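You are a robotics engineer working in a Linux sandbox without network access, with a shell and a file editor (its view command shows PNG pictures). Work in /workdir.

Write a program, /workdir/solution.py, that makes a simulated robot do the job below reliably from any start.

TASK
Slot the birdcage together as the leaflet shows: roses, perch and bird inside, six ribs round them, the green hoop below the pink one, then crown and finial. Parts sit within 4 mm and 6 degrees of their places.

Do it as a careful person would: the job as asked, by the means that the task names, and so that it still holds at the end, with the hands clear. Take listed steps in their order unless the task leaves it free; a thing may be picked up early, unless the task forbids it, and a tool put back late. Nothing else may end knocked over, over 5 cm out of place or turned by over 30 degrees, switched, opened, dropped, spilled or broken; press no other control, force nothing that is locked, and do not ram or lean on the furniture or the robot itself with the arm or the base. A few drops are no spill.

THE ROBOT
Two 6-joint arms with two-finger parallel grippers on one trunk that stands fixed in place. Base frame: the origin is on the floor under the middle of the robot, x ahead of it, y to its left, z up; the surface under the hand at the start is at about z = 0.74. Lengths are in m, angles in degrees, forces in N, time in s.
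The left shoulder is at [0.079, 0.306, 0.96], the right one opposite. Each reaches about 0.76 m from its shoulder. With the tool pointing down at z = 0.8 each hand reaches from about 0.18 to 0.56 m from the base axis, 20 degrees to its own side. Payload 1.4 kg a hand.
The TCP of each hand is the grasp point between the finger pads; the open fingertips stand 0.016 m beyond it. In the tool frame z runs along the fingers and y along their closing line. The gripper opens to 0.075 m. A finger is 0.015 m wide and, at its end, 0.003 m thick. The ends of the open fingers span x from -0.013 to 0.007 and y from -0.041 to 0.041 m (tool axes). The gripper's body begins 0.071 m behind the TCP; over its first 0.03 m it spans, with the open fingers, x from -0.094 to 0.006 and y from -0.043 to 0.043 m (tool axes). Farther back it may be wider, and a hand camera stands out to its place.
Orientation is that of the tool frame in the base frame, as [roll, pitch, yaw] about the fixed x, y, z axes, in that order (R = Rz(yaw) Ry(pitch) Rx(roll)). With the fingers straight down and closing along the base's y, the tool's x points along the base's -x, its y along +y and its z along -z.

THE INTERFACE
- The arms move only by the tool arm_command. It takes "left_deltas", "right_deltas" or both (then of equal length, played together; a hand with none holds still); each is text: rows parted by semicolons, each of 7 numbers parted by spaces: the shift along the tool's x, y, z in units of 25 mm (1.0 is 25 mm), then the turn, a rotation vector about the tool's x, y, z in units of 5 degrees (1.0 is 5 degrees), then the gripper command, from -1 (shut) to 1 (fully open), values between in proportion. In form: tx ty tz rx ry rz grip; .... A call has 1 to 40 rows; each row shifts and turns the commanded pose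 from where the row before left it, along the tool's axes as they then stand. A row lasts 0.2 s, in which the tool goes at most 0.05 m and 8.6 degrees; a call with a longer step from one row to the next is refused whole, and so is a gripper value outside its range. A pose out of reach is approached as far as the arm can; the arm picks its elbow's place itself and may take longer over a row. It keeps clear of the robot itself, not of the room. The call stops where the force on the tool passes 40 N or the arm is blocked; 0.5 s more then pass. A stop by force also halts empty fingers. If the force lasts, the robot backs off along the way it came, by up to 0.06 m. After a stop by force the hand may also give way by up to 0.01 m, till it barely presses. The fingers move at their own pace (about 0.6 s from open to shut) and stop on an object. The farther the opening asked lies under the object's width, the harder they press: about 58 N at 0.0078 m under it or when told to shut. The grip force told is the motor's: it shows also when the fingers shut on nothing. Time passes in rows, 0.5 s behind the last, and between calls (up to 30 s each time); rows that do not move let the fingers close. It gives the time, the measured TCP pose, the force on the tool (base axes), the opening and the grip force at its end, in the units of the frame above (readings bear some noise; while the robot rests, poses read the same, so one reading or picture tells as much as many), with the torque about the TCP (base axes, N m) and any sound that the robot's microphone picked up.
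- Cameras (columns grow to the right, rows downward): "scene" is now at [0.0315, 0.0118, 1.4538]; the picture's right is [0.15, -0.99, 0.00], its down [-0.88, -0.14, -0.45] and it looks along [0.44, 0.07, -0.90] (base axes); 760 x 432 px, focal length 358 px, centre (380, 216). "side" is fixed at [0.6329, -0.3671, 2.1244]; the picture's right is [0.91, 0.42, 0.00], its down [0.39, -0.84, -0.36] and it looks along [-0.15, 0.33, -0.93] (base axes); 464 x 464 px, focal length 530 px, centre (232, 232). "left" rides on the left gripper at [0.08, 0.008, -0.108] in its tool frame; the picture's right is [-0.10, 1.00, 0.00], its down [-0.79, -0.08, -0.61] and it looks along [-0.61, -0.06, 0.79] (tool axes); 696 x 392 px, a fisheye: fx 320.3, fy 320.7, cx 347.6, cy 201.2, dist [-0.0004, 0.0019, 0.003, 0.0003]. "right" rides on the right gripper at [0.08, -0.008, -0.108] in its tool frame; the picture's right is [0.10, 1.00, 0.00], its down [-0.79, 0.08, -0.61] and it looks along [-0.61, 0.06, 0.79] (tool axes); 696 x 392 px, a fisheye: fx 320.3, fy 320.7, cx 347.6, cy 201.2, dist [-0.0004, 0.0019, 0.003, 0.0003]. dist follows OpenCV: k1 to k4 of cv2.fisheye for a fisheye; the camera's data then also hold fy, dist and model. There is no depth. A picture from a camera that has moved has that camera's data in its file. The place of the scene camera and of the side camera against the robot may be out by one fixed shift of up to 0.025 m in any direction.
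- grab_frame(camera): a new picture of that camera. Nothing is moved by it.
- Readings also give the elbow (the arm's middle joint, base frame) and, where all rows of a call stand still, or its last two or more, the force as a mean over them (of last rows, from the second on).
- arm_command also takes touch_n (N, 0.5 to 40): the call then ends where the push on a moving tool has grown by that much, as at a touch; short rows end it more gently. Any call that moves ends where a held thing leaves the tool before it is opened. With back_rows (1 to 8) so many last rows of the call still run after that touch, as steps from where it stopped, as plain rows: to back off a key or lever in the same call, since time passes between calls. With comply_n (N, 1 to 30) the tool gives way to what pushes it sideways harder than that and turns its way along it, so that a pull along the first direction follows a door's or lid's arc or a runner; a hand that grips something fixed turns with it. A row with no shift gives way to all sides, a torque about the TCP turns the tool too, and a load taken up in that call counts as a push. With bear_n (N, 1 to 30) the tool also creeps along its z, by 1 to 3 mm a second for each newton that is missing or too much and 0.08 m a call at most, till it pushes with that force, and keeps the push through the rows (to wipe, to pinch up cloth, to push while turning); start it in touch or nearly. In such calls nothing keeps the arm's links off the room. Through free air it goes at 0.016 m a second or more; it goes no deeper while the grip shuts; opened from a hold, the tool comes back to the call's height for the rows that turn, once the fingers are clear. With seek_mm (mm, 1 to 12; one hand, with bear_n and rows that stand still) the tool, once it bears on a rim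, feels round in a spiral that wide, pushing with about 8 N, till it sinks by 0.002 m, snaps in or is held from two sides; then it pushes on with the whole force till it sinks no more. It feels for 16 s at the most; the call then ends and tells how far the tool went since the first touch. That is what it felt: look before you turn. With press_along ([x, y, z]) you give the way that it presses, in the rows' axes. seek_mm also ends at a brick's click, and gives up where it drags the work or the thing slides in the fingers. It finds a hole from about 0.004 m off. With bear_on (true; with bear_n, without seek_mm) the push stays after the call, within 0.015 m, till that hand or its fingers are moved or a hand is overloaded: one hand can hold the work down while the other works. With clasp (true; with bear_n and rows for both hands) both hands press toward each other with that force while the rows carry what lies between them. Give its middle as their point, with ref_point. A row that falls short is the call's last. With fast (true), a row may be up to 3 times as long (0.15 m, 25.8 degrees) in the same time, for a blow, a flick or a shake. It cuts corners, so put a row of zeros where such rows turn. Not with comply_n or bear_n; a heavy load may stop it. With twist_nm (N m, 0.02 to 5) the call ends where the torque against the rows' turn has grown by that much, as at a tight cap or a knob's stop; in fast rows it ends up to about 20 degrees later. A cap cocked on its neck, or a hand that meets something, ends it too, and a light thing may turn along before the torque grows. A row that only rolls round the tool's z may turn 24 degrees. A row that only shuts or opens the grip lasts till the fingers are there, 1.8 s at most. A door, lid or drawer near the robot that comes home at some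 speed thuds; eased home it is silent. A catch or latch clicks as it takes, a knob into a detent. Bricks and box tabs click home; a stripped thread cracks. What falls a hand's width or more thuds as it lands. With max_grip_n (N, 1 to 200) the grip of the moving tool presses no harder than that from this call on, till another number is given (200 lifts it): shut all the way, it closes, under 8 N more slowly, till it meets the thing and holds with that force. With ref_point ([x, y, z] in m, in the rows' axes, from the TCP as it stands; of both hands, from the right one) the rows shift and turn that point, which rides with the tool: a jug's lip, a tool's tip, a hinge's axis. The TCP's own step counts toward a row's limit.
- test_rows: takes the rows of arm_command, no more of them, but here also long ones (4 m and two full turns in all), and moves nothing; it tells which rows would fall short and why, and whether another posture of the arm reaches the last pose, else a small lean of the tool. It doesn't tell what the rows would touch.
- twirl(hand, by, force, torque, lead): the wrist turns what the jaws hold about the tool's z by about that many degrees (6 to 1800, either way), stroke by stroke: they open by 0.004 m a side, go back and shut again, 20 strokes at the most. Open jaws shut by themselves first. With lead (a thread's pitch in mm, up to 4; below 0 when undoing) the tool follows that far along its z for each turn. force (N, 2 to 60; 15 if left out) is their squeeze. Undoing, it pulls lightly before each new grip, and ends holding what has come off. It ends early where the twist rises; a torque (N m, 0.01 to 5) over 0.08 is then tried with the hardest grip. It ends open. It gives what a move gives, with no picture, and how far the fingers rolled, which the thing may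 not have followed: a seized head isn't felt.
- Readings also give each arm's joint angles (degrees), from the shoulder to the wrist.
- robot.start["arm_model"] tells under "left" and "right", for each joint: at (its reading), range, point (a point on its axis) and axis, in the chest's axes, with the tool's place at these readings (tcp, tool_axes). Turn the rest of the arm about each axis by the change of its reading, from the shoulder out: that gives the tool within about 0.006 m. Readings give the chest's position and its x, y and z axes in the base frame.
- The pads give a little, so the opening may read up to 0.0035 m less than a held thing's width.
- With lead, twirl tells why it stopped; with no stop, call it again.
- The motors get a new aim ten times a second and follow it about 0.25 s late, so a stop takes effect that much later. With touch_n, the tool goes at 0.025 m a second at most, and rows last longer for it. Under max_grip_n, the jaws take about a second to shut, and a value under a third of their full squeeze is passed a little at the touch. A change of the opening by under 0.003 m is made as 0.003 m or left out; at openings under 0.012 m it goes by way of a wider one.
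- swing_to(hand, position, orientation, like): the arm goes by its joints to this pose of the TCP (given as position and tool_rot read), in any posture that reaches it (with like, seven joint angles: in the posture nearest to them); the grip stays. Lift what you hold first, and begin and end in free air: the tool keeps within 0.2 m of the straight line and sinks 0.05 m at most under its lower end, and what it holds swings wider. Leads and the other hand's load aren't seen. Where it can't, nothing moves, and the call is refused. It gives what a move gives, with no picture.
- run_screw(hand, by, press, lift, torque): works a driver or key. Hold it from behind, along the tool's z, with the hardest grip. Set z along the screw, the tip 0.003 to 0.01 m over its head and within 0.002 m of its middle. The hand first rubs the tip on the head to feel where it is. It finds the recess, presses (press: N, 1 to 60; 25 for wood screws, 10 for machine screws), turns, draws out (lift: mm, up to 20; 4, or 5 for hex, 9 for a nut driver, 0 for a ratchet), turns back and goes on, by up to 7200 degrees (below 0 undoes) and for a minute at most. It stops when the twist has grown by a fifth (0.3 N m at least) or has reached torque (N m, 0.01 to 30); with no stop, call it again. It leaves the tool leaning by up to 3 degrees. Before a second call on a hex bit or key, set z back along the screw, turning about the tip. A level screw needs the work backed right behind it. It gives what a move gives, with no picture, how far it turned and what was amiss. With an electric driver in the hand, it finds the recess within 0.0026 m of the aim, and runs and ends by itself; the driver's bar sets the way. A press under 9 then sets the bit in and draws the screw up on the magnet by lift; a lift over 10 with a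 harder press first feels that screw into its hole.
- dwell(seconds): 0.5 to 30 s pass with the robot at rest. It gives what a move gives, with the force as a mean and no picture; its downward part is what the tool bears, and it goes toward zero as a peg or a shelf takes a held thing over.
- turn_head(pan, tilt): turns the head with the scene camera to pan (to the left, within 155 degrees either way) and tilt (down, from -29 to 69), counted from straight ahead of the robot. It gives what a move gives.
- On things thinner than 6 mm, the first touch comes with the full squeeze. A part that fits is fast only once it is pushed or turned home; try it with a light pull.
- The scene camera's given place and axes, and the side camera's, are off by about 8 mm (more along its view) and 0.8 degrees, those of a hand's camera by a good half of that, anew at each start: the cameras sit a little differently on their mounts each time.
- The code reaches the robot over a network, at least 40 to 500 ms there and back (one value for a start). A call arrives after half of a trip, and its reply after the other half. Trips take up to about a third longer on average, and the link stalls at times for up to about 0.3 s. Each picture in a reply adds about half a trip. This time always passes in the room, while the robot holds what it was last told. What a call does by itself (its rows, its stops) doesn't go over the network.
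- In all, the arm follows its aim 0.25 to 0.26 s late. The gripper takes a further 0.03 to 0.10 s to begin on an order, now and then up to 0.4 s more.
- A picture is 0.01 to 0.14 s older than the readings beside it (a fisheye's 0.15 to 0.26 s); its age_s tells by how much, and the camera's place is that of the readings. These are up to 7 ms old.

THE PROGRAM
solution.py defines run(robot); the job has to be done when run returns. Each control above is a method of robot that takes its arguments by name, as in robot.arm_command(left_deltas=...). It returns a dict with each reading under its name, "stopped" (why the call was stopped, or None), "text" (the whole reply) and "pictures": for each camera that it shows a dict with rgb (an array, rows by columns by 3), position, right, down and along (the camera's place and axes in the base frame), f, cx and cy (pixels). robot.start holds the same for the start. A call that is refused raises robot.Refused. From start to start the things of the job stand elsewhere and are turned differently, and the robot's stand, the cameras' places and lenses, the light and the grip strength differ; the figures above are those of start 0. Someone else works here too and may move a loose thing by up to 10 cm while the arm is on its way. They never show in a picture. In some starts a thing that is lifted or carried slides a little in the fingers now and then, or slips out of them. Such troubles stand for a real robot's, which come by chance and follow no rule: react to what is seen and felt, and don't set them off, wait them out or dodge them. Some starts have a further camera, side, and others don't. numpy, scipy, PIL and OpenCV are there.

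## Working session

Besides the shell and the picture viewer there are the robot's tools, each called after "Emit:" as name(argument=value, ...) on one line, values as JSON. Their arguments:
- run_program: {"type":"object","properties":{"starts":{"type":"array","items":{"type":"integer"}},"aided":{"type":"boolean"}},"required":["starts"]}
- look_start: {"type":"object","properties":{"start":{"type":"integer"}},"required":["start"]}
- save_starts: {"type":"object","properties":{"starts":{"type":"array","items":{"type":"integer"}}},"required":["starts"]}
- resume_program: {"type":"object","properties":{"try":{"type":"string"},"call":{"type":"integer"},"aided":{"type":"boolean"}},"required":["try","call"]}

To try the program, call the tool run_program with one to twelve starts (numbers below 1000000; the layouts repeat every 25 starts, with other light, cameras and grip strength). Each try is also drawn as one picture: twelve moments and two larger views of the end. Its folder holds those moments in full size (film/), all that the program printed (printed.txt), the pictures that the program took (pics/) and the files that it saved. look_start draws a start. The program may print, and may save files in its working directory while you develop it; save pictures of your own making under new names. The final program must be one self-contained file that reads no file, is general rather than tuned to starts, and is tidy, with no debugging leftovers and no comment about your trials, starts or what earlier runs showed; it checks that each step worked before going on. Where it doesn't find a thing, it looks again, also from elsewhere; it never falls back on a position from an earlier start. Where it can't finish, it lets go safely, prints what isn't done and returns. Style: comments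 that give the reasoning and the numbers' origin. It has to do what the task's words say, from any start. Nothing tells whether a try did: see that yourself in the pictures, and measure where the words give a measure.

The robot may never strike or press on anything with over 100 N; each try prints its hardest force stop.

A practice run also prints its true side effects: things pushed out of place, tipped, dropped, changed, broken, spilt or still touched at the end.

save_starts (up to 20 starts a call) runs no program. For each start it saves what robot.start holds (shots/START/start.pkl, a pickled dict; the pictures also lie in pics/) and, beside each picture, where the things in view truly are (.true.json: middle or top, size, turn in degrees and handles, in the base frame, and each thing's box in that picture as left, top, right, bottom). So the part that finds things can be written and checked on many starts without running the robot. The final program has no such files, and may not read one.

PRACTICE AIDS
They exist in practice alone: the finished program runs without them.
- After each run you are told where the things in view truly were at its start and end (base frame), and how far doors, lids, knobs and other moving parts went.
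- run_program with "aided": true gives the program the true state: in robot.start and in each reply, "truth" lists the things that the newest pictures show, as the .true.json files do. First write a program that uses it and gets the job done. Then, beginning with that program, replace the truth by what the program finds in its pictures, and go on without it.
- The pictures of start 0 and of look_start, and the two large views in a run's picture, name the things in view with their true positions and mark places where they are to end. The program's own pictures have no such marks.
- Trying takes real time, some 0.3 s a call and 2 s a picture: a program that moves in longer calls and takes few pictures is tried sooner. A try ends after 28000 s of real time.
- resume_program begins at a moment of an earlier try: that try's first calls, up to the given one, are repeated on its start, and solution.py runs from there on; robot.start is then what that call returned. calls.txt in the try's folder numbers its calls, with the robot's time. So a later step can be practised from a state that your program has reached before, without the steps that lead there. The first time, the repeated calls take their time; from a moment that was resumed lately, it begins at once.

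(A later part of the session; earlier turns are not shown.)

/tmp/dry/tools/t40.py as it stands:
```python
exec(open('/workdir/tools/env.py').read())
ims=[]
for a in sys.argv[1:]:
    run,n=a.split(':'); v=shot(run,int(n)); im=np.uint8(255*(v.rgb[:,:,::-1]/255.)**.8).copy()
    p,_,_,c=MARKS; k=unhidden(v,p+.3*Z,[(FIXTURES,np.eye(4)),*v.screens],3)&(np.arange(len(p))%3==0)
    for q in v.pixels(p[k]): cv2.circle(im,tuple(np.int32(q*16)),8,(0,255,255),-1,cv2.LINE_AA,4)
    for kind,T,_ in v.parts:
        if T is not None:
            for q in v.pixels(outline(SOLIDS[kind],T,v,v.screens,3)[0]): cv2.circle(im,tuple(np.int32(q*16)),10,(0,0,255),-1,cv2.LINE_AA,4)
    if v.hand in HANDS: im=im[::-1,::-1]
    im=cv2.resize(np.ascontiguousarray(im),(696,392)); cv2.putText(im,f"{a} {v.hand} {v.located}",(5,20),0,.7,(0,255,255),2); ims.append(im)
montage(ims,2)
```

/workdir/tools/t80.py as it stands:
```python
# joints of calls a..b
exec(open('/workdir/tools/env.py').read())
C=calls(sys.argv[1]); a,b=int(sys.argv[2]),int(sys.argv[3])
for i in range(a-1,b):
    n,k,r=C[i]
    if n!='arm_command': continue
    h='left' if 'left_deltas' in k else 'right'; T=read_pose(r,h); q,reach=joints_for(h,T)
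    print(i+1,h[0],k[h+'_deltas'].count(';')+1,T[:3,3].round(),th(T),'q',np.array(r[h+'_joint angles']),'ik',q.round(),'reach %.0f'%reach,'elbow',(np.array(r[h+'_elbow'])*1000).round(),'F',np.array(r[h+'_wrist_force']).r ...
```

View /workdir/runs/021_start76/film.png

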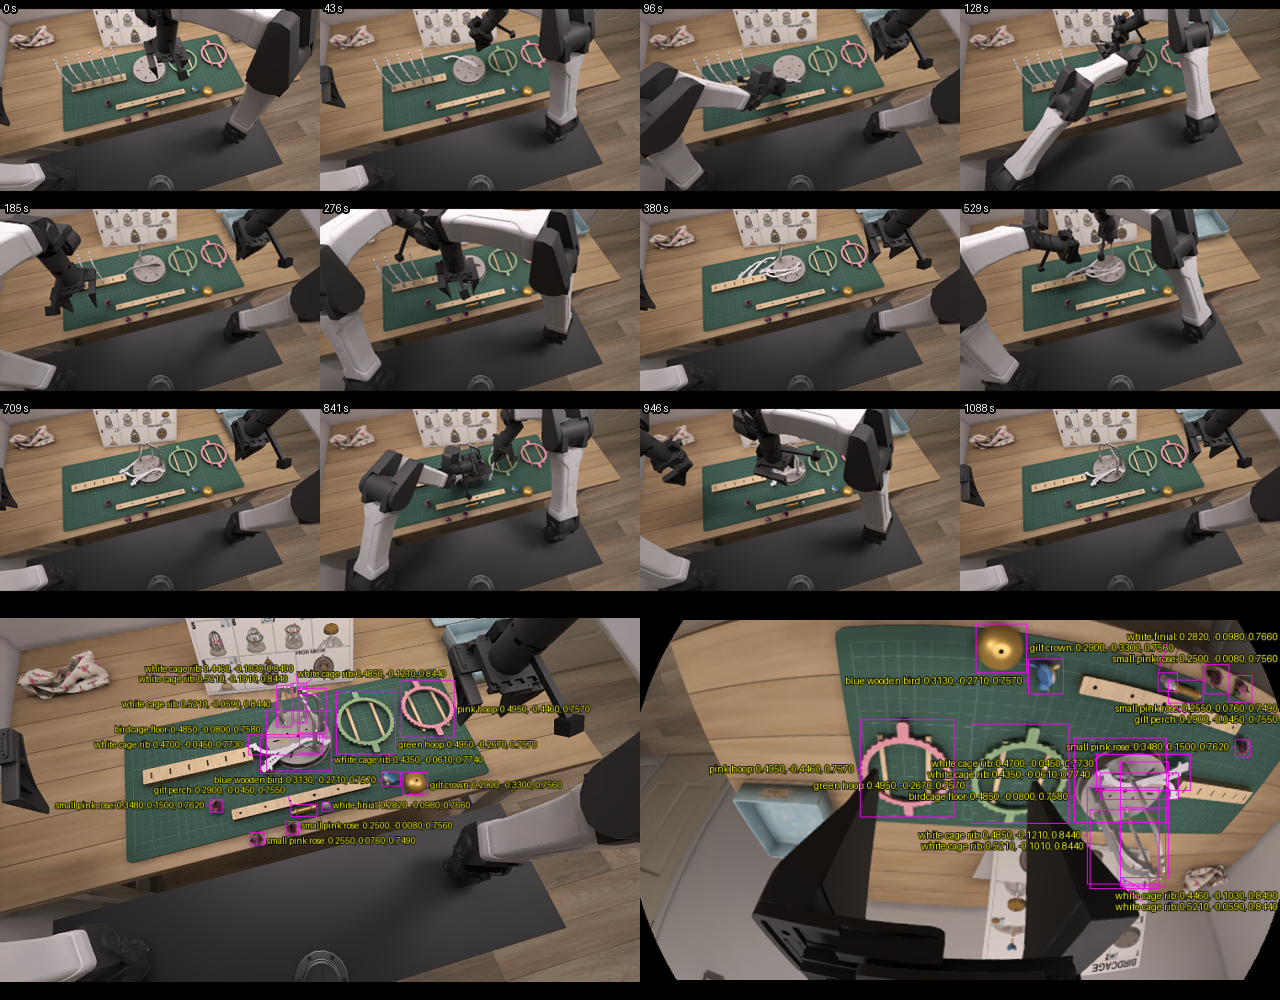

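View /workdir/runs/021_start69/film.png

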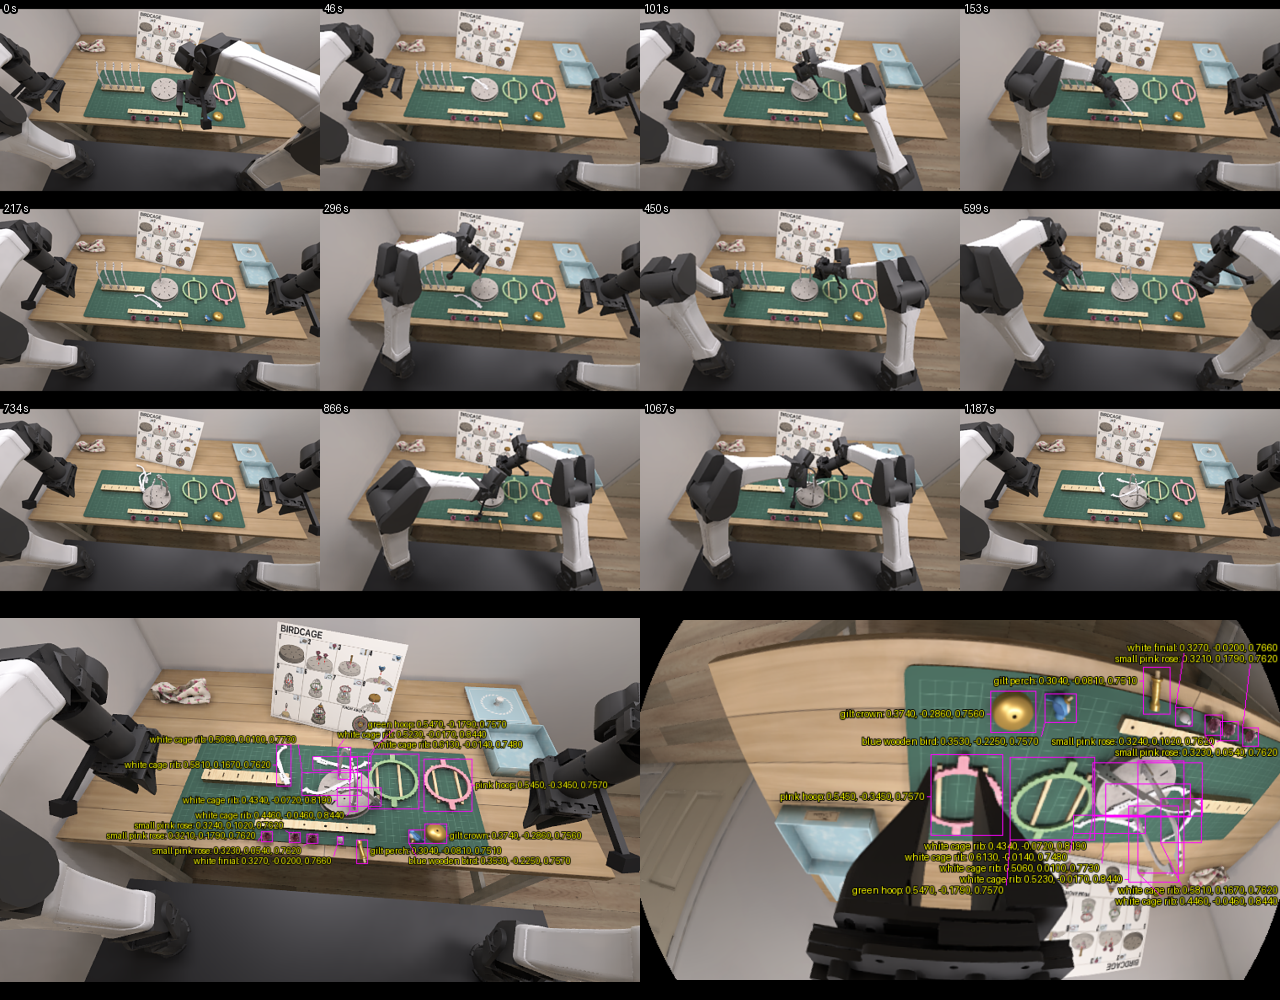

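```bash
cd /workdir && export OMP_NUM_THREADS=1 OPENBLAS_NUM_THREADS=1 && sed -n 541,600p runs/021_start69/log.txt | cut -c1-220; python tools/t80.py 21s69 352 368; cat tools/t40.py
```

```text
 2368    =search lost ['rib', 'rib', 'rib']
 2368   audit  [state 344] t=778
 2388      #345 arm l 13  F [-1.  4.  2.] w 74.8/0N 
 2388    =watch True 35/-90/r-6 [-45.  45. 168.]
 2391      #346 shot 130 l  [ 0.9  1.3  0.5  0.  -0.1  0.1] 
 2413      #347 arm r 9  F [-4. -2.  0.] w 74.8/0N 
 2413    =watch True 48/75/r-7 [ 20. -64. 164.]
 2420      #349 shot 132 r  NOT LOCATED 
 2421    =refit rib sup 0.06 n 145 off [-0.7 -0.4  1. ] 1.90
 2421    =refit rib sup 0.03 n 92 off [-0.5  0.1 -0.2] 0.80
 2421   fetch  [state 349] t=792
 2422   pick rib at [ 65.4 124.3   2.5] tilt 90.0 yaw -74.5 axis 15: l w18 @[5, -10, 20] 30/19/r-5 open 36.0 c5.0
 2462      #350 arm l 21  F [-2.  1.  1.] w 35.9/0N 
 2464      #351 shot 133 l  [ 1.1 -1.5  2.4 -0.2 -0.3 -0.1] 
 2464    =sight True [ 66.6 124.9   4.1] tilt 91.4 yaw -74.5 axis 16
 2468      #352 arm l 1  F [-2.  2. -1.] w 35.9/0N 
 2470      #353 arm l 1  F [-2.  1. -0.] w 35.9/0N 
 2480      #354 arm l 8 {'touch_n': 10} F [ 0. -0.  0.] w 35.9/0N 
 2486      #355 arm l 2  F [-2.  0.  2.] w 35.9/0N 
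 2495      #356 arm l 1 {'max_grip_n': 200} F [ 2. -0.  3.] w 17.0/53N 
 2507      #357 arm l 4  F [ 3. -2. -0.] w 17.0/54N 
 2510      #358 shot 134 l  [-0.9 -2.2 -0.6 -0.   0.1 -0.2] 
 2510    =measure sup 0.60 dP [ 1.6 -1.3  1.3 -1.3 -1.  -2. ] [ 62.  122.6  28.4] tilt 91.0 yaw -72.3 axis 18
 2510   pass_on  [state 358] t=808
 2511   hand_over giver 55/-101/r-4 [-135.  -18.   82.] taker r w4 @[1, 0, 70] 58/93/r5 open 22 c1.4 c4.1
 2549      #359 arm r 14  F [ 1. -0. -0.] w 74.8/0N 
 2550    RRT 3 79 deg
 2598      #360 arm l 33  F [-0.  1.  5.] w 17.0/54N stopped in row 33 (left hand): the force on the tool passed its limit at 56 N (the readings are from after the stop); the commanded pose is now the measured one
 2598 PRINT Trying again, as the left hand was stopped on its way: stopped in row 33 (left hand): the force on the tool passed its limit at 56 N (the readings are from after the stop); the commanded pose is now the measu
 2598   pass_on  [state 360] t=823
 2602      #361 shot 135 l  [ 0.4  0.2  0.9 -0.2  0.1  0.1] 
 2602    =measure sup 0.59 dP [ 0.1 -0.   0.1  0.   0.   0.1] [-156.8  -27.6  151. ] tilt 80.1 yaw -156.5 axis -54
 2603   hand_over giver 55/-101/r-7 [-137.  -98.   82.] taker r w4 @[1, 0, 70] 59/60/r1 open 22 c1.4 c4.1
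 2623      #362 arm l 5  F [ 1. -0.  0.] w 17.0/54N stopped in row 4 (left hand): the force on the tool passed its limit at 41 N (the readings are from after the stop); the commanded pose is now the measured one
 2623 PRINT Trying again, as the left hand was stopped on its way: stopped in row 4 (left hand): the force on the tool passed its limit at 41 N (the readings are from after the stop); the commanded pose is now the measur
 2623   pass_on  [state 362] t=826
 2629      #364 shot 137 l  NOT LOCATED 
 2630    =measure sup 0.60 dP [-0.   0.   0.  -0.1 -0.   0. ] [-155.2  -48.9  134.2] tilt 77.0 yaw -161.1 axis -58
 2630   hand_over giver 55/-81/r-7 [-134.   62.   82.] taker r w4 @[1, 0, 70] 59/81/r1 open 22 c1.4 c4.1
 2653      #365 arm l 5  F [ 2. -4.  2.] w 17.3/54N 
 2685      #366 arm r 15  F [1. 0. 1.] w 22.1/1N 
 2688      #367 shot 138 l  [-1.3 -2.5  0.7 -0.2 -0.2 -0.6] 
 2696      #368 shot 139 r  [-1.2  0.1  0.6  0.  -0.3  0.2] 
 2696    =measure sup 0.63 dP [ 0.2  1.7  2.   0.6 -4.8  4. ] [-136.9   61.2   66.2] tilt 63.0 yaw -158.4 axis -57
 2712      #369 arm r 4  F [ 0.  0. -1.] w 21.9/0N 
 2716      #370 arm r 1  F [ 2.  1. -1.] w 21.9/0N 
 2732      #371 arm r 8 {'touch_n': 10} F [-0. -0.  2.] w 21.9/0N 
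 2738      #372 arm r 1  F [-1. -1.  0.] w 21.9/0N 
 2745      #373 arm r 1 {'max_grip_n': 200} F [0. 1. 1.] w 3.5/54N 
 2759      #374 arm l 1 {'max_grip_n': 200} F [-1. -0.  0.] w 35.1/0N  SHORT row 1 (row 1: the arm can't take that pose from this posture; short by 0.0 m and 4.0 degrees)
 2767      #375 arm l 4  F [ 2. -0. -1.] w 35.1/0N 
 2769      #376 shot 140 r  [ 0.5  0.1  0.5  0.  -0.2  0. ] 
 2774      #377 shot 141 l  [ 0.2  1.2 -1.6  0.3  0.2  0.4] 
 2775    =measure sup 0.67 dP [-1.4 -1.4  8.4 -2.7  2.8 -4.5] [-131.9   70.    68.5] tilt 63.9 yaw -153.9 axis -54
 2806      #378 arm l 12  F [-0. -0. -0.] w 35.1/0N 
 2806   pass_on  [state 378] t=852
 2806   insert r w4 @[8, 0, 76] 49/89/r-8 open 22 c1.0
 2849      #379 arm r 17  F [-2.  0.  3.] w 3.2/54N 
 2898      #380 arm l 16  F [0. 1. 2.] w 34.8/0N 
 2898    =watch True 49/-12/r-8 [-107.  -30.  132.]
352 l 1 [602. 133. 799.] 32/15/r-5 q [ 20.   58.7   0.   60.8  33.  107.8  33. ] ik [-20.  59.  61.  33.  18. -33.] reach 47 elbow [ 291.  216. 1097.] F [-2.  2. -1.]  []
353 l 1 [604. 133. 802.] 33/14/r-5 q [ 19.8  58.7   0.   60.1  33.3 107.7  33. ] ik [-20.  59.  60.  33.  18. -33.] reach 46 elbow [ 291.  217. 1097.] F [-2.  1. -0.]  []
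354 l 8 [621. 140. 772.] 33/15/r-5 q [ 18.6  65.1   0.   55.   31.4 107.4  31.3] ik [-19.  65.  55.  31.  17. -31.] reach 26 elbow [ 306.  217. 1071.] F [ 0. -0.  0.]  []
355 l 2 [621. 140. 770.] 33/15/r-5 q [ 18.7  65.5   0.   54.7  31.4 107.4  31.3] ik [-19.  65.  55.  31.  17. -31.] reach 26 elbow [ 307.  217. 1070.] F [-2.  0.  2.]  []
356 l 1 [623. 138. 770.] 33/14/r-6 q [ 18.7  65.2   0.   55.4  30.2 107.2  31.4] ik [-19.  65.  55.  30.  17. -31.] reach 26 elbow [ 306.  217. 1071.] F [ 2. -0.  3.]  []
357 l 4 [620. 141. 797.] 33/15/r-5 q [ 18.5  62.6   0.   53.9  35.1 107.2  31.3] ik [-19.  63.  54.  35.  17. -31.] reach 25 elbow [ 301.  219. 1081.] F [ 3. -2. -0.]  []
359 r 14 [ 281. -374. 1003.] 8/1/r-1 q [-17.1  -6.2   0.  104.3  74.2  87.5 -17. ] ik [-17.  -6. 104.  74.   2. -17.] reach 14 elbow [  52. -297. 1222.] F [ 1. -0. -0.]  []
360 l 33 [388. -18. 920.] 67/-102/r-5 q [25.2 34.6  0.  93.9 22.7 26.1 -2.8] ik [-25.  35.  94.  23. -64.   3.] reach 24 elbow [ 214.  228. 1177.] F [-0.  1.  5.] stopped in row 33 (left hand): the force on the tool passed  []
362 l 5 [387. -42. 906.] 65/-102/r-6 q [28.7 36.1  0.  93.3 18.4 29.6 -5.2] ik [-29.  36.  93.  18. -60.   5.] reach 28 elbow [ 214.  216. 1173.] F [ 1. -0.  0.] stopped in row 4 (left hand): the force on the tool passed i []
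365 l 5 [400.  73. 845.] 60/-81/r-8 q [ 16.6  24.9   0.  123.7  -5.5  38.5 -20.8] ik [-17.  25. 124.  -6. -51.  21.] reach 37 elbow [ 186.  262. 1199.] F [ 2. -4.  2.]  []
366 r 15 [430.   8. 849.] 60/81/r1 q [ 21.9  40.6   0.  107.   -8.4  42.   55.3] ik [ 22.  41. 107.  -8.  48.  55.] reach 40 elbow [ 238. -229. 1160.] F [1. 0. 1.]  []
exec(open('/workdir/tools/env.py').read())
ims=[]
for a in sys.argv[1:]:
    raw=a.endswith('r'); run,n=a.rstrip('r').split(':'); v=shot(run,int(n)); im=np.uint8(255*(v.rgb[:,:,::-1]/255.)**.8).copy()
    h=v.d['hold']
    for i,(kind,T,_) in enumerate([] if raw else v.parts):
        if h and h[1]==i: T=v.d['screens'][HANDS.index(h[0])][1]@h[2]
        if T is not None:
            for q in v.pixels(outline(SOLIDS[kind],T,v,v.screens,4)[0]): cv2.circle(im,tuple(np.int32(q*16)),8,(0,0,255),-1,cv2.LINE_AA,4)
    if v.hand in HANDS: im=im[::-1,::-1]
    im=cv2.resize(np.ascontiguousarray(im),(696,392)); cv2.putText(im,f"{a} {v.hand} {v.located}",(5,20),0,.7,(0,255,255),2); ims.append(im)
montage(ims,2)
```

```bash
cd /workdir && cat src/f_fit.py src/c_board.py; sed -n 1,100p src/g_room.py
```

```text
# ----------------------------------------------------------------------------------------------
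# Fitting a shape's outline to the edges in one or more pictures
# ----------------------------------------------------------------------------------------------

def likeness(rgb, colour):
    """From 0 to 1: how well white-balanced colours go with an entry (or array of entries) of COLOURS."""
    log, entry = np.log(np.maximum(rgb, 0) + 0.04), COLOUR_TABLE[colour]
    light = np.log(np.maximum(rgb.mean(-1), 0) + 0.04)
    off = (((log[..., 0] - log[..., 1] - entry[..., 0]) / entry[..., 2]) ** 2
           + ((log[..., 2] - log[..., 1] - entry[..., 1]) / entry[..., 3]) ** 2
           + ((light - np.clip(light, entry[..., 4], entry[..., 5])) / 0.2) ** 2)
    return np.exp(-0.5 * np.maximum(off - 1, 0))


def behind_balls(eye, rays, distance, balls):
    offsets = np.reshape(balls[0], (-1, 3)) - eye
    along = rays @ offsets.T
    return ((np.sum(offsets ** 2, 1) - along ** 2 < np.square(balls[1])) & (along > balls[1])
            & (along < np.reshape(distance, (-1, 1)))).any(1)


def in_sight(eye, points, screens, balls, slack=1.0):
    rays, distance = unit(points - eye), np.linalg.norm(points - eye, axis=1)
    free = ~behind_balls(eye, rays, distance, balls)
    for solid, T in screens:
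        free[free] = solid.cast(T, eye, rays[free])[0] > distance[free] - slack
    return free


def unhidden(view, points, screens, slack=1.0):
    """Which points the camera sees past the arms and the given (solid, pose) pairs."""
    free = view.shows(view.pixels(points))
    free[free] = in_sight(view.T[:3, 3], points[free], screens, view.arms, slack)
    return free


def outline(solid, T, view, screens=(), pitch=2.0):
    """Visible outline points about pitch pixels apart: place, outward direction, colour inside, roughness."""
    eye = view.T[:3, 3]
    local_eye = (eye - T[:3, 3]) @ T[:3, :3]
    points, outward, colours = [], [], []
    for corners, middle, colour in zip(solid.corners, solid.middles, solid.colours):
        sight, offsets = unit(middle - local_eye), corners - local_eye
        right = unit(np.array([sight[1] - 0.3 * sight[2], 0.5 * sight[2] - sight[0], 0.3 * sight[0] - 0.5 * sight[1]]))
        flat = offsets @ np.array([right, np.cross(sight, right)]).T / np.maximum(offsets @ sight, 1)[:, None] * view.f[0]
        loop = cv2.convexHull(flat.astype(np.float32), returnPoints=False)[:, 0]
        loop = np.r_[loop, loop[0]]
        way = np.r_[0, np.cumsum(np.linalg.norm(np.diff(flat[loop], axis=0), axis=1) + 1e-9)]
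        stops = np.arange(min(pitch, way[-1]) / 2, way[-1], pitch)
        k = np.searchsorted(way, stops) - 1
        edges = corners[loop[k + 1]] - corners[loop[k]]
        found = corners[loop[k]] + edges * ((stops - way[k]) / (way[k + 1] - way[k]))[:, None]
        points.append(found)
        outward.append(np.cross(edges, found - local_eye))
        colours.append(np.full(len(found), colour))
    local, colours = np.vstack(points), np.concatenate(colours)
    points, outward = carry(T, local), unit(np.vstack(outward)) @ T[:3, :3].T
    distance = np.linalg.norm(points - eye, axis=1)
    pixel = (distance / view.f[0])[:, None] * outward
    keep = solid.cast(T, eye, unit(points + 1.0 * pixel - eye))[1] != colours
    reach, inside = solid.cast(T, eye, unit(points[keep] - 1.0 * pixel[keep] - eye))
    keep[keep] = (inside == colours[keep]) & (reach > distance[keep] - 0.6 * solid.radius - 3)
    for side in (-2, 2):
        keep[keep] = unhidden(view, points[keep] + side * pixel[keep], screens)
    return points[keep], outward[keep], colours[keep], solid.rough(local[keep])


GRID_LINE = -1      # in place of a colour: a thin light line on the mat rather than an edge


def edge_strength(line, colours):
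    """Along rows of colours half a pixel apart: a signal that peaks at edges, and each place's worth as one."""
    inside, outside = (line[:, :-8] + line[:, 1:-7]) / 2, (line[:, 8:] + line[:, 7:-1]) / 2
    change, tint = line[:, 6:-2] + line[:, 5:-3] - line[:, 3:-5] - line[:, 2:-6], unit(inside + outside + 0.05)
    size = np.sqrt(np.sum(change ** 2, -1) + 3 * np.sum(np.cross(change, tint) ** 2, -1))
    # Thin lines and shadows leave the tint alike on both sides, so tint counts more than brightness.
    jump = outside - inside
    contrast = np.sqrt(np.sum(jump ** 2, -1) + 12 * np.sum(np.cross(jump, tint) ** 2, -1))
    contrast /= np.linalg.norm(inside + outside, axis=-1) / 2 + 0.15
    weight = (contrast ** 2 / (contrast ** 2 + 0.2 ** 2) * (0.15 + 0.85 * likeness(inside, colours[:, None]))
              * (1 - 0.5 * likeness(outside, colours[:, None])))
    return size, weight


def line_strength(line):
    light = np.log(line.sum(-1) + 0.1)
    ridge = (light[:, 3:-5] + light[:, 4:-4] + light[:, 5:-3]) / 3 - (light[:, :-8] + light[:, 8:]) / 2
    sides = np.minimum(*(likeness(side, COLOUR_NAMES.index("mat")) for side in (line[:, :-8], line[:, 8:])))
    return ridge, sides * np.maximum(ridge, 0) ** 2 / (ridge ** 2 + 0.035 ** 2)


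def edge_candidates(view, pixels, normals, colours, reach):
    """The four likeliest edges on each search line: offsets (px) and weights from 0 to 1."""
    step = 0.5
    offsets = np.arange(-reach - 3, reach + 3.01, step)
    spots, along = pixels[:, None] + offsets[:, None] * normals[:, None], normals[:, None, ::-1] * [1, -1]
    if colours[0] == GRID_LINE:
        size, weight = line_strength(sum(sample(view.balanced, spots + k * along) for k in (-2.4, -0.8, 0.8, 2.4)) / 4)
    else:
        size, weight = edge_strength(sum(sample(view.balanced, spots + k * along) for k in (-0.5, 0.5)) / 2, colours)
    before, here, after = size[:, :-2], size[:, 1:-1], size[:, 2:]
    weight = weight[:, 1:-1] * ((here > before) & (here >= after))
    places = offsets[5:-5] + step * np.clip((before - after) / np.minimum(2 * (before + after - 2 * here), -1e-9), -1, 1)
    best = np.argsort(-weight, 1)[:, :4]
    return np.take_along_axis(places, best, 1), np.take_along_axis(weight, best, 1)


Fit = collections.namedtuple("Fit", "T covariance support count weakest")


def fit_edges(outlines, guess, covariance, rounds=4, tries=1500, swell=0.01):
    """The pose near guess whose outlines lie best on edges. outlines(T) gives (view, outline) pairs.

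    covariance is the guess's, for a step about its origin; swell is by how many pixels each outline as a whole may be
    fatter or thinner than the shape's. support is the share of all points that found their edge, weakest the least
    such share of any one outline that has points enough to tell."""
    dice, prior = np.random.default_rng(1), np.linalg.inv(covariance)
    T, spread = guess, covariance
    for round_ in range(rounds):
        J, places, weights, blur = [], [], [], []
        for view, (points, outward, colours, rough) in outlines(T):
            if len(points):
                pixels = view.pixels(points)
                normals = view.pixels(points + 0.1 * outward) - pixels
                scale = np.linalg.norm(normals, axis=1) * 10
                J.append(np.c_[outward, np.radians(np.cross(points - T[:3, 3], outward))] * scale[:, None])
                reach = int(np.clip(2.5 * np.sqrt(np.sum(J[-1] @ spread * J[-1], 1).max()) + 3, 4, 40))
                found = edge_candidates(view, pixels, unit(normals), colours, reach)
                places.append(found[0]), weights.append(found[1]), blur.append(rough * scale)
        if sum(map(len, J)) < 12:
            return Fit(guess, covariance, 0.0, 0, 0.0)
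        ends = np.cumsum([len(rows) for rows in J])[:-1]
        J, places, weights, blur = np.vstack(J), np.vstack(places), np.vstack(weights), np.concatenate(blur)
        home, x = step_between(T, guess), np.zeros(6)
        # Neighbouring points err together: about ten of them count as one measurement.
        worth = 0.1
        if round_ < rounds - 2:
            some = slice(None, None, len(J) // 150 + 1)
            cloud = spread
            for width in (2.5, 1.8, 1.3):
                steps = np.vstack([x, x + dice.standard_normal((tries, 6)) @ np.linalg.cholesky(cloud).T])
                miss = ((steps @ J[some].T)[..., None] - places[some]).astype(np.float32)
                score = (weights[some] * np.exp(-0.5 * miss ** 2 / (width ** 2 + blur[some, None] ** 2))).max(2).mean(1)
                score = 3 * worth * len(J) * score - 0.5 * np.sum((steps - home) @ prior * (steps - home), 1)
                top = steps[np.argsort(-score)[:25]]
                x, cloud = top[0], (top - top[0]).T @ (top - top[0]) / len(top) + 0.003 * spread
        J = np.c_[J, block_diag(*np.split(np.ones((len(J), 1)), ends))]         # the swells are further unknowns
        x, home = (np.pad(step, (0, len(ends) + 1)) for step in (x, home))
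        belief = block_diag(prior, np.eye(len(ends) + 1) / swell ** 2)
        for width in (1.5, 1.5, 1.0, 1.0, 0.8, 0.8):
            variance = (width ** 2 + blur ** 2)[:, None]
            miss = places - (J @ x)[:, None]
            match = weights * np.exp(-0.5 * miss ** 2 / variance)
            share = worth * match / (match.sum(1, keepdims=True) + 0.12) / (0.4 ** 2 + blur[:, None] ** 2)
            H = (J.T * share.sum(1)) @ J + belief
            x = x + np.linalg.solve(H, J.T @ (share * miss).sum(1) + belief @ (home - x))
        T, doubt = nudged(T, x[:6]), np.linalg.inv(H)[:6, :6]
        spread = 0.12 * spread + 4 * doubt
    support = np.minimum(1.6 * (weights * np.exp(-0.5 * miss ** 2 / (1.2 ** 2 + blur[:, None] ** 2))).max(1), 1)
    weakest = min([support.mean()] + [some.mean() for some in np.split(support, ends) if len(some) >= 25])
    return Fit(T, doubt, support.mean(), len(J), weakest)


def fit_solid(solid, guess, covariance, views, screens=(), **options):
    """Each view brings its own fingers as screens; further screens are whatever else may stand in the way."""
    pitch = 2.0 if solid.radius < 50 else 3.5
    return fit_edges(lambda T: [(v, outline(solid, T, v, [*v.screens, *screens], pitch)) for v in views],
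                     guess, covariance, **options)


def line_marks(a, b, colour):
    """Points 1 mm apart on a sharp edge or a grid line, as rows of place, tangent, outward direction and colour."""
    a, b = np.array(a, float), np.array(b, float)
    count = int(np.linalg.norm(b - a))
    return np.c_[a + (np.arange(count)[:, None] + 0.5) / count * (b - a),
                 np.tile(np.r_[unit(b - a), np.cross(unit(b - a), Z), colour], (count, 1))]


def box_marks(sides, z, colour, angle=0):
    corners = carry(pose(turn(Z * angle)), [(sides[i], sides[j], z) for i, j in ((0, 2), (1, 2), (1, 3), (0, 3), (0, 2))])
    return np.vstack([line_marks(a, b, COLOUR_NAMES.index(colour)) for a, b in zip(corners, corners[1:])])


def circle_marks(centre, radius, colour):
    out = heading(np.arange(0, 360, 57.3 / radius))
    return np.c_[centre + radius * out, np.cross(Z, out), out, np.full(len(out), COLOUR_NAMES.index(colour))]


EDGE_MARKS = np.vstack([box_marks(MAT, 0, "mat"), box_marks(RACK, RACK_TOP, "wood"), box_marks(STRIP, STRIP_TOP, "wood")])
GRID_MARKS = np.vstack([line_marks((x, GRID[2], 0), (x, GRID[3], 0), GRID_LINE) for x in range(GRID[0], GRID[1] + 1, CELL)]
                       + [line_marks((GRID[0], y, 0), (GRID[1], y, 0), GRID_LINE) for y in range(GRID[2], GRID[3] + 1, CELL)])
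FLOOR_MARKS = np.vstack([circle_marks(Z * FLOOR_TOP, FLOOR_RADIUS, "white"), circle_marks(Z * FLOOR_TOP, 3.55, "hole")]
                        + [circle_marks(heading(angle) * ROSE_RADIUS + Z * FLOOR_TOP, 2.6, "hole") for angle in ROSE_ANGLES]
                        + [box_marks((SLOT_RADIUS - 8.1, SLOT_RADIUS + 8.1, -2, 2), FLOOR_TOP, "hole", angle)
                           for angle in SLOT_ANGLES])
LOCATED = 0.58          # a true fit of the board has a support of 0.65 to 0.95, one that is a cell off about 0.5


def marks_outline(marks, T, view, screens):
    """Those of the marks, carried by T, that a picture shows, in the form of an outline."""
    points, colours = carry(T, marks[:, :3]), marks[:, 9].astype(int)
    tangents, outward = marks[:, 3:6] @ T[:3, :3].T, marks[:, 6:9] @ T[:3, :3].T
    eye, pixels = view.T[:3, 3], view.pixels(points)
    across = unit(np.cross(tangents, points - eye))
    squeeze, scale = np.sum(across * outward, 1), view.f[0] / np.linalg.norm(points - eye, axis=1)
    # Thinned out evenly in the picture; the floor's holes count most, as they are what the parts go into.
    sorts = [colours == GRID_LINE, colours == COLOUR_NAMES.index("hole")]
    pitch, width, rough = (np.select(sorts, values, rest) for values, rest in (([9, 1.5], 5), ([2.9, 1.8], 10), ([0, 0.1], 0.6)))
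    way = np.cumsum(np.minimum(np.linalg.norm(view.pixels(points + tangents) - pixels, axis=1) / pitch, 1))
    keep = (np.diff(np.floor(way), prepend=0) > 0) & view.shows(pixels, 6) & (np.abs(squeeze) * scale * width > 1)
    keep[keep] = unhidden(view, points[keep] + 0.3 * Z, [*view.screens, *screens], 3)
    return points[keep], (across * np.sign(squeeze)[:, None])[keep], colours[keep], rough[keep]


def fit_move(outlines, guess, covariance, rounds, tries=1500):
    """The move that brings (view, outline) pairs, all as one, onto edges. covariance is for steps about the origin."""
    return fit_edges(lambda T: [(view, (carry(T, points), outward @ T[:3, :3].T, *rest))
                                for view, (points, outward, *rest) in outlines], guess, covariance, rounds, tries)


def landmark_outline(solid, T, view, things):
    """The outline of a thing that has some play where it stands, and so counts for less than the board's marks."""
    *shape, rough = outline(solid, T, view, view.screens + [thing for thing in things if thing[1] is not T], 6.0)
    return (*shape, rough + 1.0)


def locate_camera(view, covariance, screens, floor=None, landmarks=()):
    """Fits the board into a picture taken from about view.T, with the cage's floor if its pose is given, and with
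    any landmarks, which are (solid, pose) pairs. Returns a Fit of the camera's pose."""
    lines, *edges = [(view, marks_outline(marks, T, view, screens))
                     for marks, T in ((GRID_MARKS, np.eye(4)), (EDGE_MARKS, np.eye(4)), (FLOOR_MARKS, floor)) if T is not None]
    edges += [(view, landmark_outline(solid, T, view, screens)) for solid, T in landmarks]
    # The edges say which cell of the grid it is; the grid then gives the fine fit.
    eye, T = view.T[:3, 3], np.eye(4)
    covariance = spread_at(covariance, -eye)
    if np.trace(covariance[:3, :3]) > 3 * 3.0 ** 2:
        coarse = fit_move(edges, T, covariance, 4)
        T, covariance = coarse.T, np.linalg.inv(np.linalg.inv(12 * coarse.covariance) + np.linalg.inv(covariance))
    fit = fit_move([*edges, lines], T, covariance, 3, 600)
    return fit._replace(T=inverse(fit.T) @ view.T, covariance=spread_at(fit.covariance, eye))


# Where the hand cameras are meant to sit, as the start's data give it. Each is really some mm off.
MOUNT = {"left": pose(turn([-28.47, -31.37, 91.74]), [79.9, 7.7, -107.6]),
         "right": pose(turn([-30.55, -27.71, 81.08]), [79.9, -7.7, -107.6])}


def find_mount(hand, views):
    """The camera's true place on the gripper, from the outline of the open fingers in its own pictures."""
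    def finger_edges(view, T):
        z, low = np.arange(15, -48, -1.0), np.arange(15, -20, -0.7)
        thick, back = np.interp(-z, -FINGER[:, 0], FINGER[:, 2]), np.interp(low, [-20, -10, 0, 8, 16],
                                                                            [-31.8, -25.6, -19.2, -12.6, -5.4])
        points, outward = [], []
        for side in (-1, 1):
            for curve, out in ((np.c_[0 * z + FINGER_FRONT, side * (view.opening / 2 + thick), z], side * Y),
                               (np.c_[back, 0 * low + side * view.opening / 2, low], -side * Y)):
                curve = carry(T, curve)
                across = unit(np.cross(np.gradient(curve, axis=0), curve - view.T[:3, 3]))
                points.append(curve), outward.append(across * np.sign(across @ out)[:, None])
        points = np.vstack(points)
        return points, np.vstack(outward), np.full(len(points), COLOUR_NAMES.index("dark")), np.zeros(len(points))

    views = [copy.copy(view) for view in views]
    for view in views:
        view.T = MOUNT[hand]
    fit = fit_edges(lambda T: [(v, finger_edges(v, T)) for v in views], np.eye(4),
                    spread_at(spread_of(4.5, 0.3), -MOUNT[hand][:3, 3]), 5)
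    return inverse(fit.T) @ MOUNT[hand], fit.support


# ----------------------------------------------------------------------------------------------
# The craft board. Its frame is the one that all work is done in: origin on the mat under the middle
# of the cage floor, x away from the robot, z up. The sizes were measured against the mat's grid.
# ----------------------------------------------------------------------------------------------

MAT = (-214.8, 145.4, -449.6, 449.6)      # x from, x to, y from, y to
MAT_THICKNESS, TABLE_HEIGHT, TABLE_FRONT = 6, 740, -250
GRID, CELL = (-195, 125, -430, 430), 20   # the outermost grid lines, and their pitch
FLOOR_RADIUS, FLOOR_TOP = 82, 25.2
ROSE_RADIUS, SLOT_RADIUS = 29, 58         # from the floor's middle to the roses' holes and the ribs' slots
ROSE_ANGLES, SLOT_ANGLES = (60, -60, 180), (30, -30, -90, -150, 150, 90)
RACK, RACK_TOP = (-35, 5.5, 125, 395.5), 20
STRIP, STRIP_TOP = (-178.2, -151.6, -139.8, 200.3), 12
STRIP_HOLES = [(-165, y, STRIP_TOP) for y in range(-120, 181, 60)]
RAILS = [((-60, 80, y + side - 4, y + side + 4), 8) for y in (-187, -366) for side in (-34, 34)]   # under the hoops
BATTENS = [(RACK, RACK_TOP), (STRIP, STRIP_TOP), *RAILS]


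def in_box(p, box, grow=0.0):
    return ((p[..., 0] > box[0] - grow) & (p[..., 0] < box[1] + grow)
            & (p[..., 1] > box[2] - grow) & (p[..., 1] < box[3] + grow))


def ground_under(points, grow=2.0):
    return np.where(in_box(points, MAT, grow), 0.0, -MAT_THICKNESS)


def support_under(points, grow=0.0):
    """The height of what a thing would come to lie on: table, mat, a batten or the cage's floor."""
    z = np.where(np.hypot(points[..., 0], points[..., 1]) < FLOOR_RADIUS + grow, FLOOR_TOP, ground_under(points, grow))
    for box, top in BATTENS:
        z = np.where(in_box(points, box, grow), top, z)
    return z


def mat_mask(view):
    """The mat is the only teal thing: green well over red, blue between the two."""
    r, g, b = cv2.split(cv2.GaussianBlur(view.rgb, (0, 0), 1.2) + 4)
    return (g > 1.14 * r) & (g > 0.99 * b) & (b > 0.93 * r) & (g > 20)


def white_of(view):
    """The colour that the cage's floor has in this light, from the mat's, or None with too little mat in view."""
    mat = mat_mask(view)
    return np.median(view.rgb[mat], 0) * np.float32([2.95, 1.95, 2.17]) if mat.sum() > 5000 else None


def sees_mat(eye, rays):
    """Which rays end on bare mat, given the fixtures that stand on it."""
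    slope = rays[:, :2] / np.maximum(-rays[:, 2:], 1e-3)
    bare = in_box(eye[:2] + slope * (eye[2] + MAT_THICKNESS / 2), MAT, 1.0)
    for share in (0, 0.5, 1):
        bare &= np.hypot(*(eye[:2] + slope * (eye[2] - share * FLOOR_TOP)).T) > FLOOR_RADIUS
        bare &= ~in_box(eye[:2] + slope * (eye[2] - share * RACK_TOP), RACK)
        bare &= ~in_box(eye[:2] + slope * (eye[2] - share * STRIP_TOP), STRIP)
    return bare


def find_board(views):
    """The board's rough pose in the base frame: the one that best explains which pixels are teal."""
    looks = []
    for view in views:
        v, u = np.mgrid[4:view.height:9, 4:view.width:9].reshape(2, -1)
        rays = view.own_rays(np.c_[u, v]) @ view.told[:3, :3].T
        use = (rays[:, 2] < -0.3) & (view.rgb[v, u].max(1) > 45)
        looks.append((view.told[:3, 3], rays[use], mat_mask(view)[v, u][use]))

    def placed(x, y, yaw):
        return pose(turn(Z * yaw), [x, y, TABLE_HEIGHT + MAT_THICKNESS])

    def cost(place):
        back, total = inverse(placed(*place)), 0
        for eye, rays, teal in looks:
            bare = sees_mat(carry(back, eye), rays @ back[:3, :3].T)
            total += np.sum(teal & ~bare) + 0.3 * np.sum(bare & ~teal)      # arms and parts hide some mat
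        return total

    best = min(itertools.product(range(350, 651, 60), range(-240, 241, 60), (-15, 0, 15)), key=cost)
    for step in (30, 30, 15, 15, 8, 4):
        best = min((best + np.array(d) * [step, step, step / 6] for d in itertools.product((0, -1, 1), repeat=3)), key=cost)
    return placed(*best)
# ----------------------------------------------------------------------------------------------
# Clearance. An arm is a set of balls; what stands around is a cloud of surface points.
# ----------------------------------------------------------------------------------------------

CAMERA_RADIUS = 22


@functools.lru_cache(256)
def gripper_balls(opening):
    """Centres in the tool's frame and radii, for the fingers, the body, the camera and its stalk."""
    balls, z = [], 14.8
    while z > -62:
        back, thick = (np.interp(-z, -FINGER[:, 0], FINGER[:, k]) for k in (1, 2))
        r = thick / 2
        count = int((FINGER_FRONT - back - thick) / max(4, 1.4 * r)) + 2
        balls += [(x, side * (opening / 2 + r), z, r)
                  for x in np.linspace(FINGER_FRONT - r, back + r, count) for side in (-1, 1)]
        z -= max(3.5, 1.3 * r)
    balls += [(x, y, -75, 16) for x in (-8, -30, -52, -76) for y in (-35, -12, 12, 35)]
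    balls += [(-44, 0, z, 32) for z in (-105, -130, -155, -180)]
    balls += [(x, 0, -120, 10) for x in (0, 15, 30, 45, 60)] + [(82, y, -110, CAMERA_RADIUS) for y in (-6, 6)]
    balls = np.array(balls)
    return balls[:, :3], balls[:, 3]


OUTERMOST = np.array([[0, 0, 14, 0], [82, 0, -110, CAMERA_RADIUS], [-44, 0, -180, 32],
                      *([x, y, -75, 16] for x in (-8, -76) for y in (-35, 35))], float)


def place_all(poses, points):
    return points @ np.swapaxes(poses[:, :3, :3], 1, 2) + poses[:, None, :3, 3]


def arm_balls(hand, board, poses, opening, load=None):
    """The whole arm's balls in the board's frame, for an array of tool poses. load: a solid and its pose in the tool."""
    points, axes, _ = chain(hand, joints_for(hand, board @ poses)[0])
    shoulder, elbow, wrist, fork = points[:, 1], points[:, 2], points[:, 3], points[:, 4]
    links = np.stack([shoulder + s * (elbow - shoulder) for s in (0.4, 0.7, 1)]
                     + [elbow + s * (wrist - elbow) for s in (0.2, 0.4, 0.6, 0.8, 1)]
                     + [fork + out * axes[:, 4] for out in (35, 62)], 1)               # the wrist's yaw motor
    centres, radii = gripper_balls(round(opening))
    if load is not None:
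        skin = carry(load[1], load[0].skin(5.0))
        centres, radii = np.r_[centres, skin], np.r_[radii, np.zeros(len(skin))]
    return (np.concatenate([place_all(poses, centres), carry(inverse(board), links)], 1),
            np.r_[radii, 48, 48, 52, 48, 45, 45, 42, 42, 38, 42])


def gaps_to_arm(centres, radii, other_arm):
    """The gap from each ball of each row to another arm's balls.

    The robot refuses to bring two arms' links, which are the balls over 35 mm, within some 30 mm of each other."""
    others, sizes = other_arm
    links, their_links = radii > 35, sizes > 35
    apart = (cdist(centres.reshape(-1, 3), others) - sizes).reshape(*centres.shape[:2], -1)
    return np.minimum(apart[..., their_links].min(-1) - 30 * links, apart[..., ~their_links].min(-1) - 8 * links) - radii


BEAM_FRONT, BEAM_Z = 165, (790, 856)      # base frame: the beam that both arms stand on, as their cameras see it
BEAM = Solid([(block([-50, BEAM_FRONT], [-450, 450], BEAM_Z), "dark")])
LEAFLET_FRONT = MAT[1] + 45               # the leaflet stands behind the mat


class Room:
    """What a hand has to keep clear of: things as (solid, pose) pairs, and perhaps the other arm's balls."""

    CUBE, CUBES, CORNER = 5, (140, 280, 70), np.array([-400, -700, -30])

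    def __init__(self, board, things, other_arm=None):
        self.board, self.other_arm = board, other_arm
        self.tree = cKDTree(np.vstack([np.zeros((0, 3))] + [carry(T, solid.skin()) for solid, T in things]),
                            leafsize=32, balanced_tree=False, compact_nodes=False)
        self.field = np.zeros(self.CUBES, np.float32)         # distances from the cubes' middles, filled in as needed

    def _distance(self, points, slack=0.0):
        return np.minimum(self.tree.query(points, eps=slack, distance_upper_bound=95)[0], 95)

    def _rough_distance(self, points):
        cubes = np.clip(((points - self.CORNER) / self.CUBE).astype(int), 0, np.array(self.CUBES) - 1)
        index = np.ravel_multi_index(np.moveaxis(cubes, -1, 0), self.CUBES)
        new = np.unique(index[self.field.flat[index] == 0])
        middles = (np.transpose(np.unravel_index(new, self.CUBES)) + 0.5) * self.CUBE + self.CORNER
        self.field.flat[new] = self._distance(middles, 0.15)
        return self.field.flat[index]

    def ball_gaps(self, centres, radii, exact_under=None):
        """The gap round each ball of each row. It is exact for the row's nearest balls, or else under exact_under."""
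        gap = self._rough_distance(centres) - radii
        near = gap < (np.minimum(gap.min(1, keepdims=True), 25) if exact_under is None else exact_under) + self.CUBE
        gap[near] = self._distance(centres[near]) - radii[np.nonzero(near)[1]]
        # It does no harm if a fingertip or a load grazes the mat, so for them it counts as a little lower.
        gap = np.minimum(gap, centres[..., 2] - ground_under(centres) - radii + 2.5 * (radii < 3))
        gap = np.minimum(gap, np.maximum(LEAFLET_FRONT - centres[..., 0], centres[..., 2] - 350) - radii)
        x, _, z = np.moveaxis(carry(self.board, centres), -1, 0)
        # The robot refuses to bring a gripper within some 13 mm of the beam; the cameras' balls hold 5 of these already.
        beam = np.hypot(np.maximum(x - BEAM_FRONT, 0), z - np.clip(z, *BEAM_Z)) - np.where(radii == CAMERA_RADIUS, 8, 13)
        gap = np.minimum(gap, beam - radii)
        return gap if self.other_arm is None or not len(gap) else np.minimum(gap, gaps_to_arm(centres, radii, self.other_arm))

    def gaps(self, centres, radii):
```

```bash
cd /workdir && export OMP_NUM_THREADS=1 OPENBLAS_NUM_THREADS=1 && python tools/t40.py 21s69:124 21s69:130 21s69:132 21s69:135 21s69:137 21s69:139; sed -n 510,541p runs/021_start69/log.txt | cut -c1-200
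```

```text
 2174   insert l w4 @[7, 0, 20] 45/30/r-7 open 22 c3.6
 2188      #318 arm r 14  F [-2.  1. -1.] w 74.8/0N 
 2206      #319 arm l 23  F [-0. -0.  0.] w 3.0/54N 
 2206 DROP at [-49.9 -28.1 134.8] tilt 0.6 yaw -150.0
 2210      #320 arm l 1 {'max_grip_n': 200} F [ 1. -1. -0.] w 25.1/0N 
 2215      #321 dwe r 1 {'seconds': 1} F [0. 0. 1.] w 74.8/0N 
 2218      #322 arm l 1 {'max_grip_n': 200} F [ 1. -2.  1.] w 0.0/40N 
 2218 PRINT Trying again, as test drop
 2220      #323 arm l 1 {'max_grip_n': 200} F [ 1.  0. -0.] w 20.0/0N 
 2220   search rib
 2239      #324 arm l 14  F [2. 0. 2.] w 20.0/0N  heard: thud
 2241      #325 shot 119 l  [ 0.4 -0.  -0.1  0.1 -0.   0.2] 
 2243      #326 shot 120 r  [-0.4 -0.5  0.1 -0.   0.1  0. ] 
 2245      #327 shot 121 s   
 2268      #328 arm l 8  F [-1.  1. -1.] w 75.1/0N 
 2269      #329 shot 122 l  [-0.2 -0.8  0.1 -0.2  0.  -0.1] 
 2275      #330 arm r 6  F [-1. -2.  0.] w 74.8/0N 
 2277      #331 shot 123 r  [ 0.1 -0.2 -0.2 -0.1 -0.   0. ] 
 2293      #332 arm l 8  F [ 1. -0.  0.] w 75.1/0N 
 2295      #333 shot 124 l  [ 0.4 -0.4 -0.4 -0.  -0.  -0. ] 
 2300      #334 arm r 7  F [-2.  2. -0.] w 74.8/0N 
 2302      #335 shot 125 r  [ 0.4 -0.3 -0.3 -0.  -0.1 -0.1] 
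 2317      #336 arm l 12  F [-2.  1. -2.] w 75.1/0N 
 2319      #337 shot 126 l  [-0.1  0.2  0.6 -0.  -0.  -0.1] 
 2326      #338 arm l 11  F [2. 1. 2.] w 75.1/0N 
 2331      #339 arm r 11  F [-0. -0. -0.] w 74.8/0N 
 2333      #340 shot 127 r  [-0.6 -0.4  0.5 -0.1  0.   0.1] 
 2351      #341 arm l 10  F [-2.  1. -0.] w 75.1/0N 
 2354      #342 shot 128 l  [ 0.1 -0.7  0.2 -0.   0.   0.1] 
 2360      #343 arm r 9  F [ 2. -0.  1.] w 74.8/0N 
 2362      #344 shot 129 r  [ 0.2 -1.4  0.3 -0.1  0.   0. ] 
 2368    =search lost ['rib', 'rib', 'rib']
```

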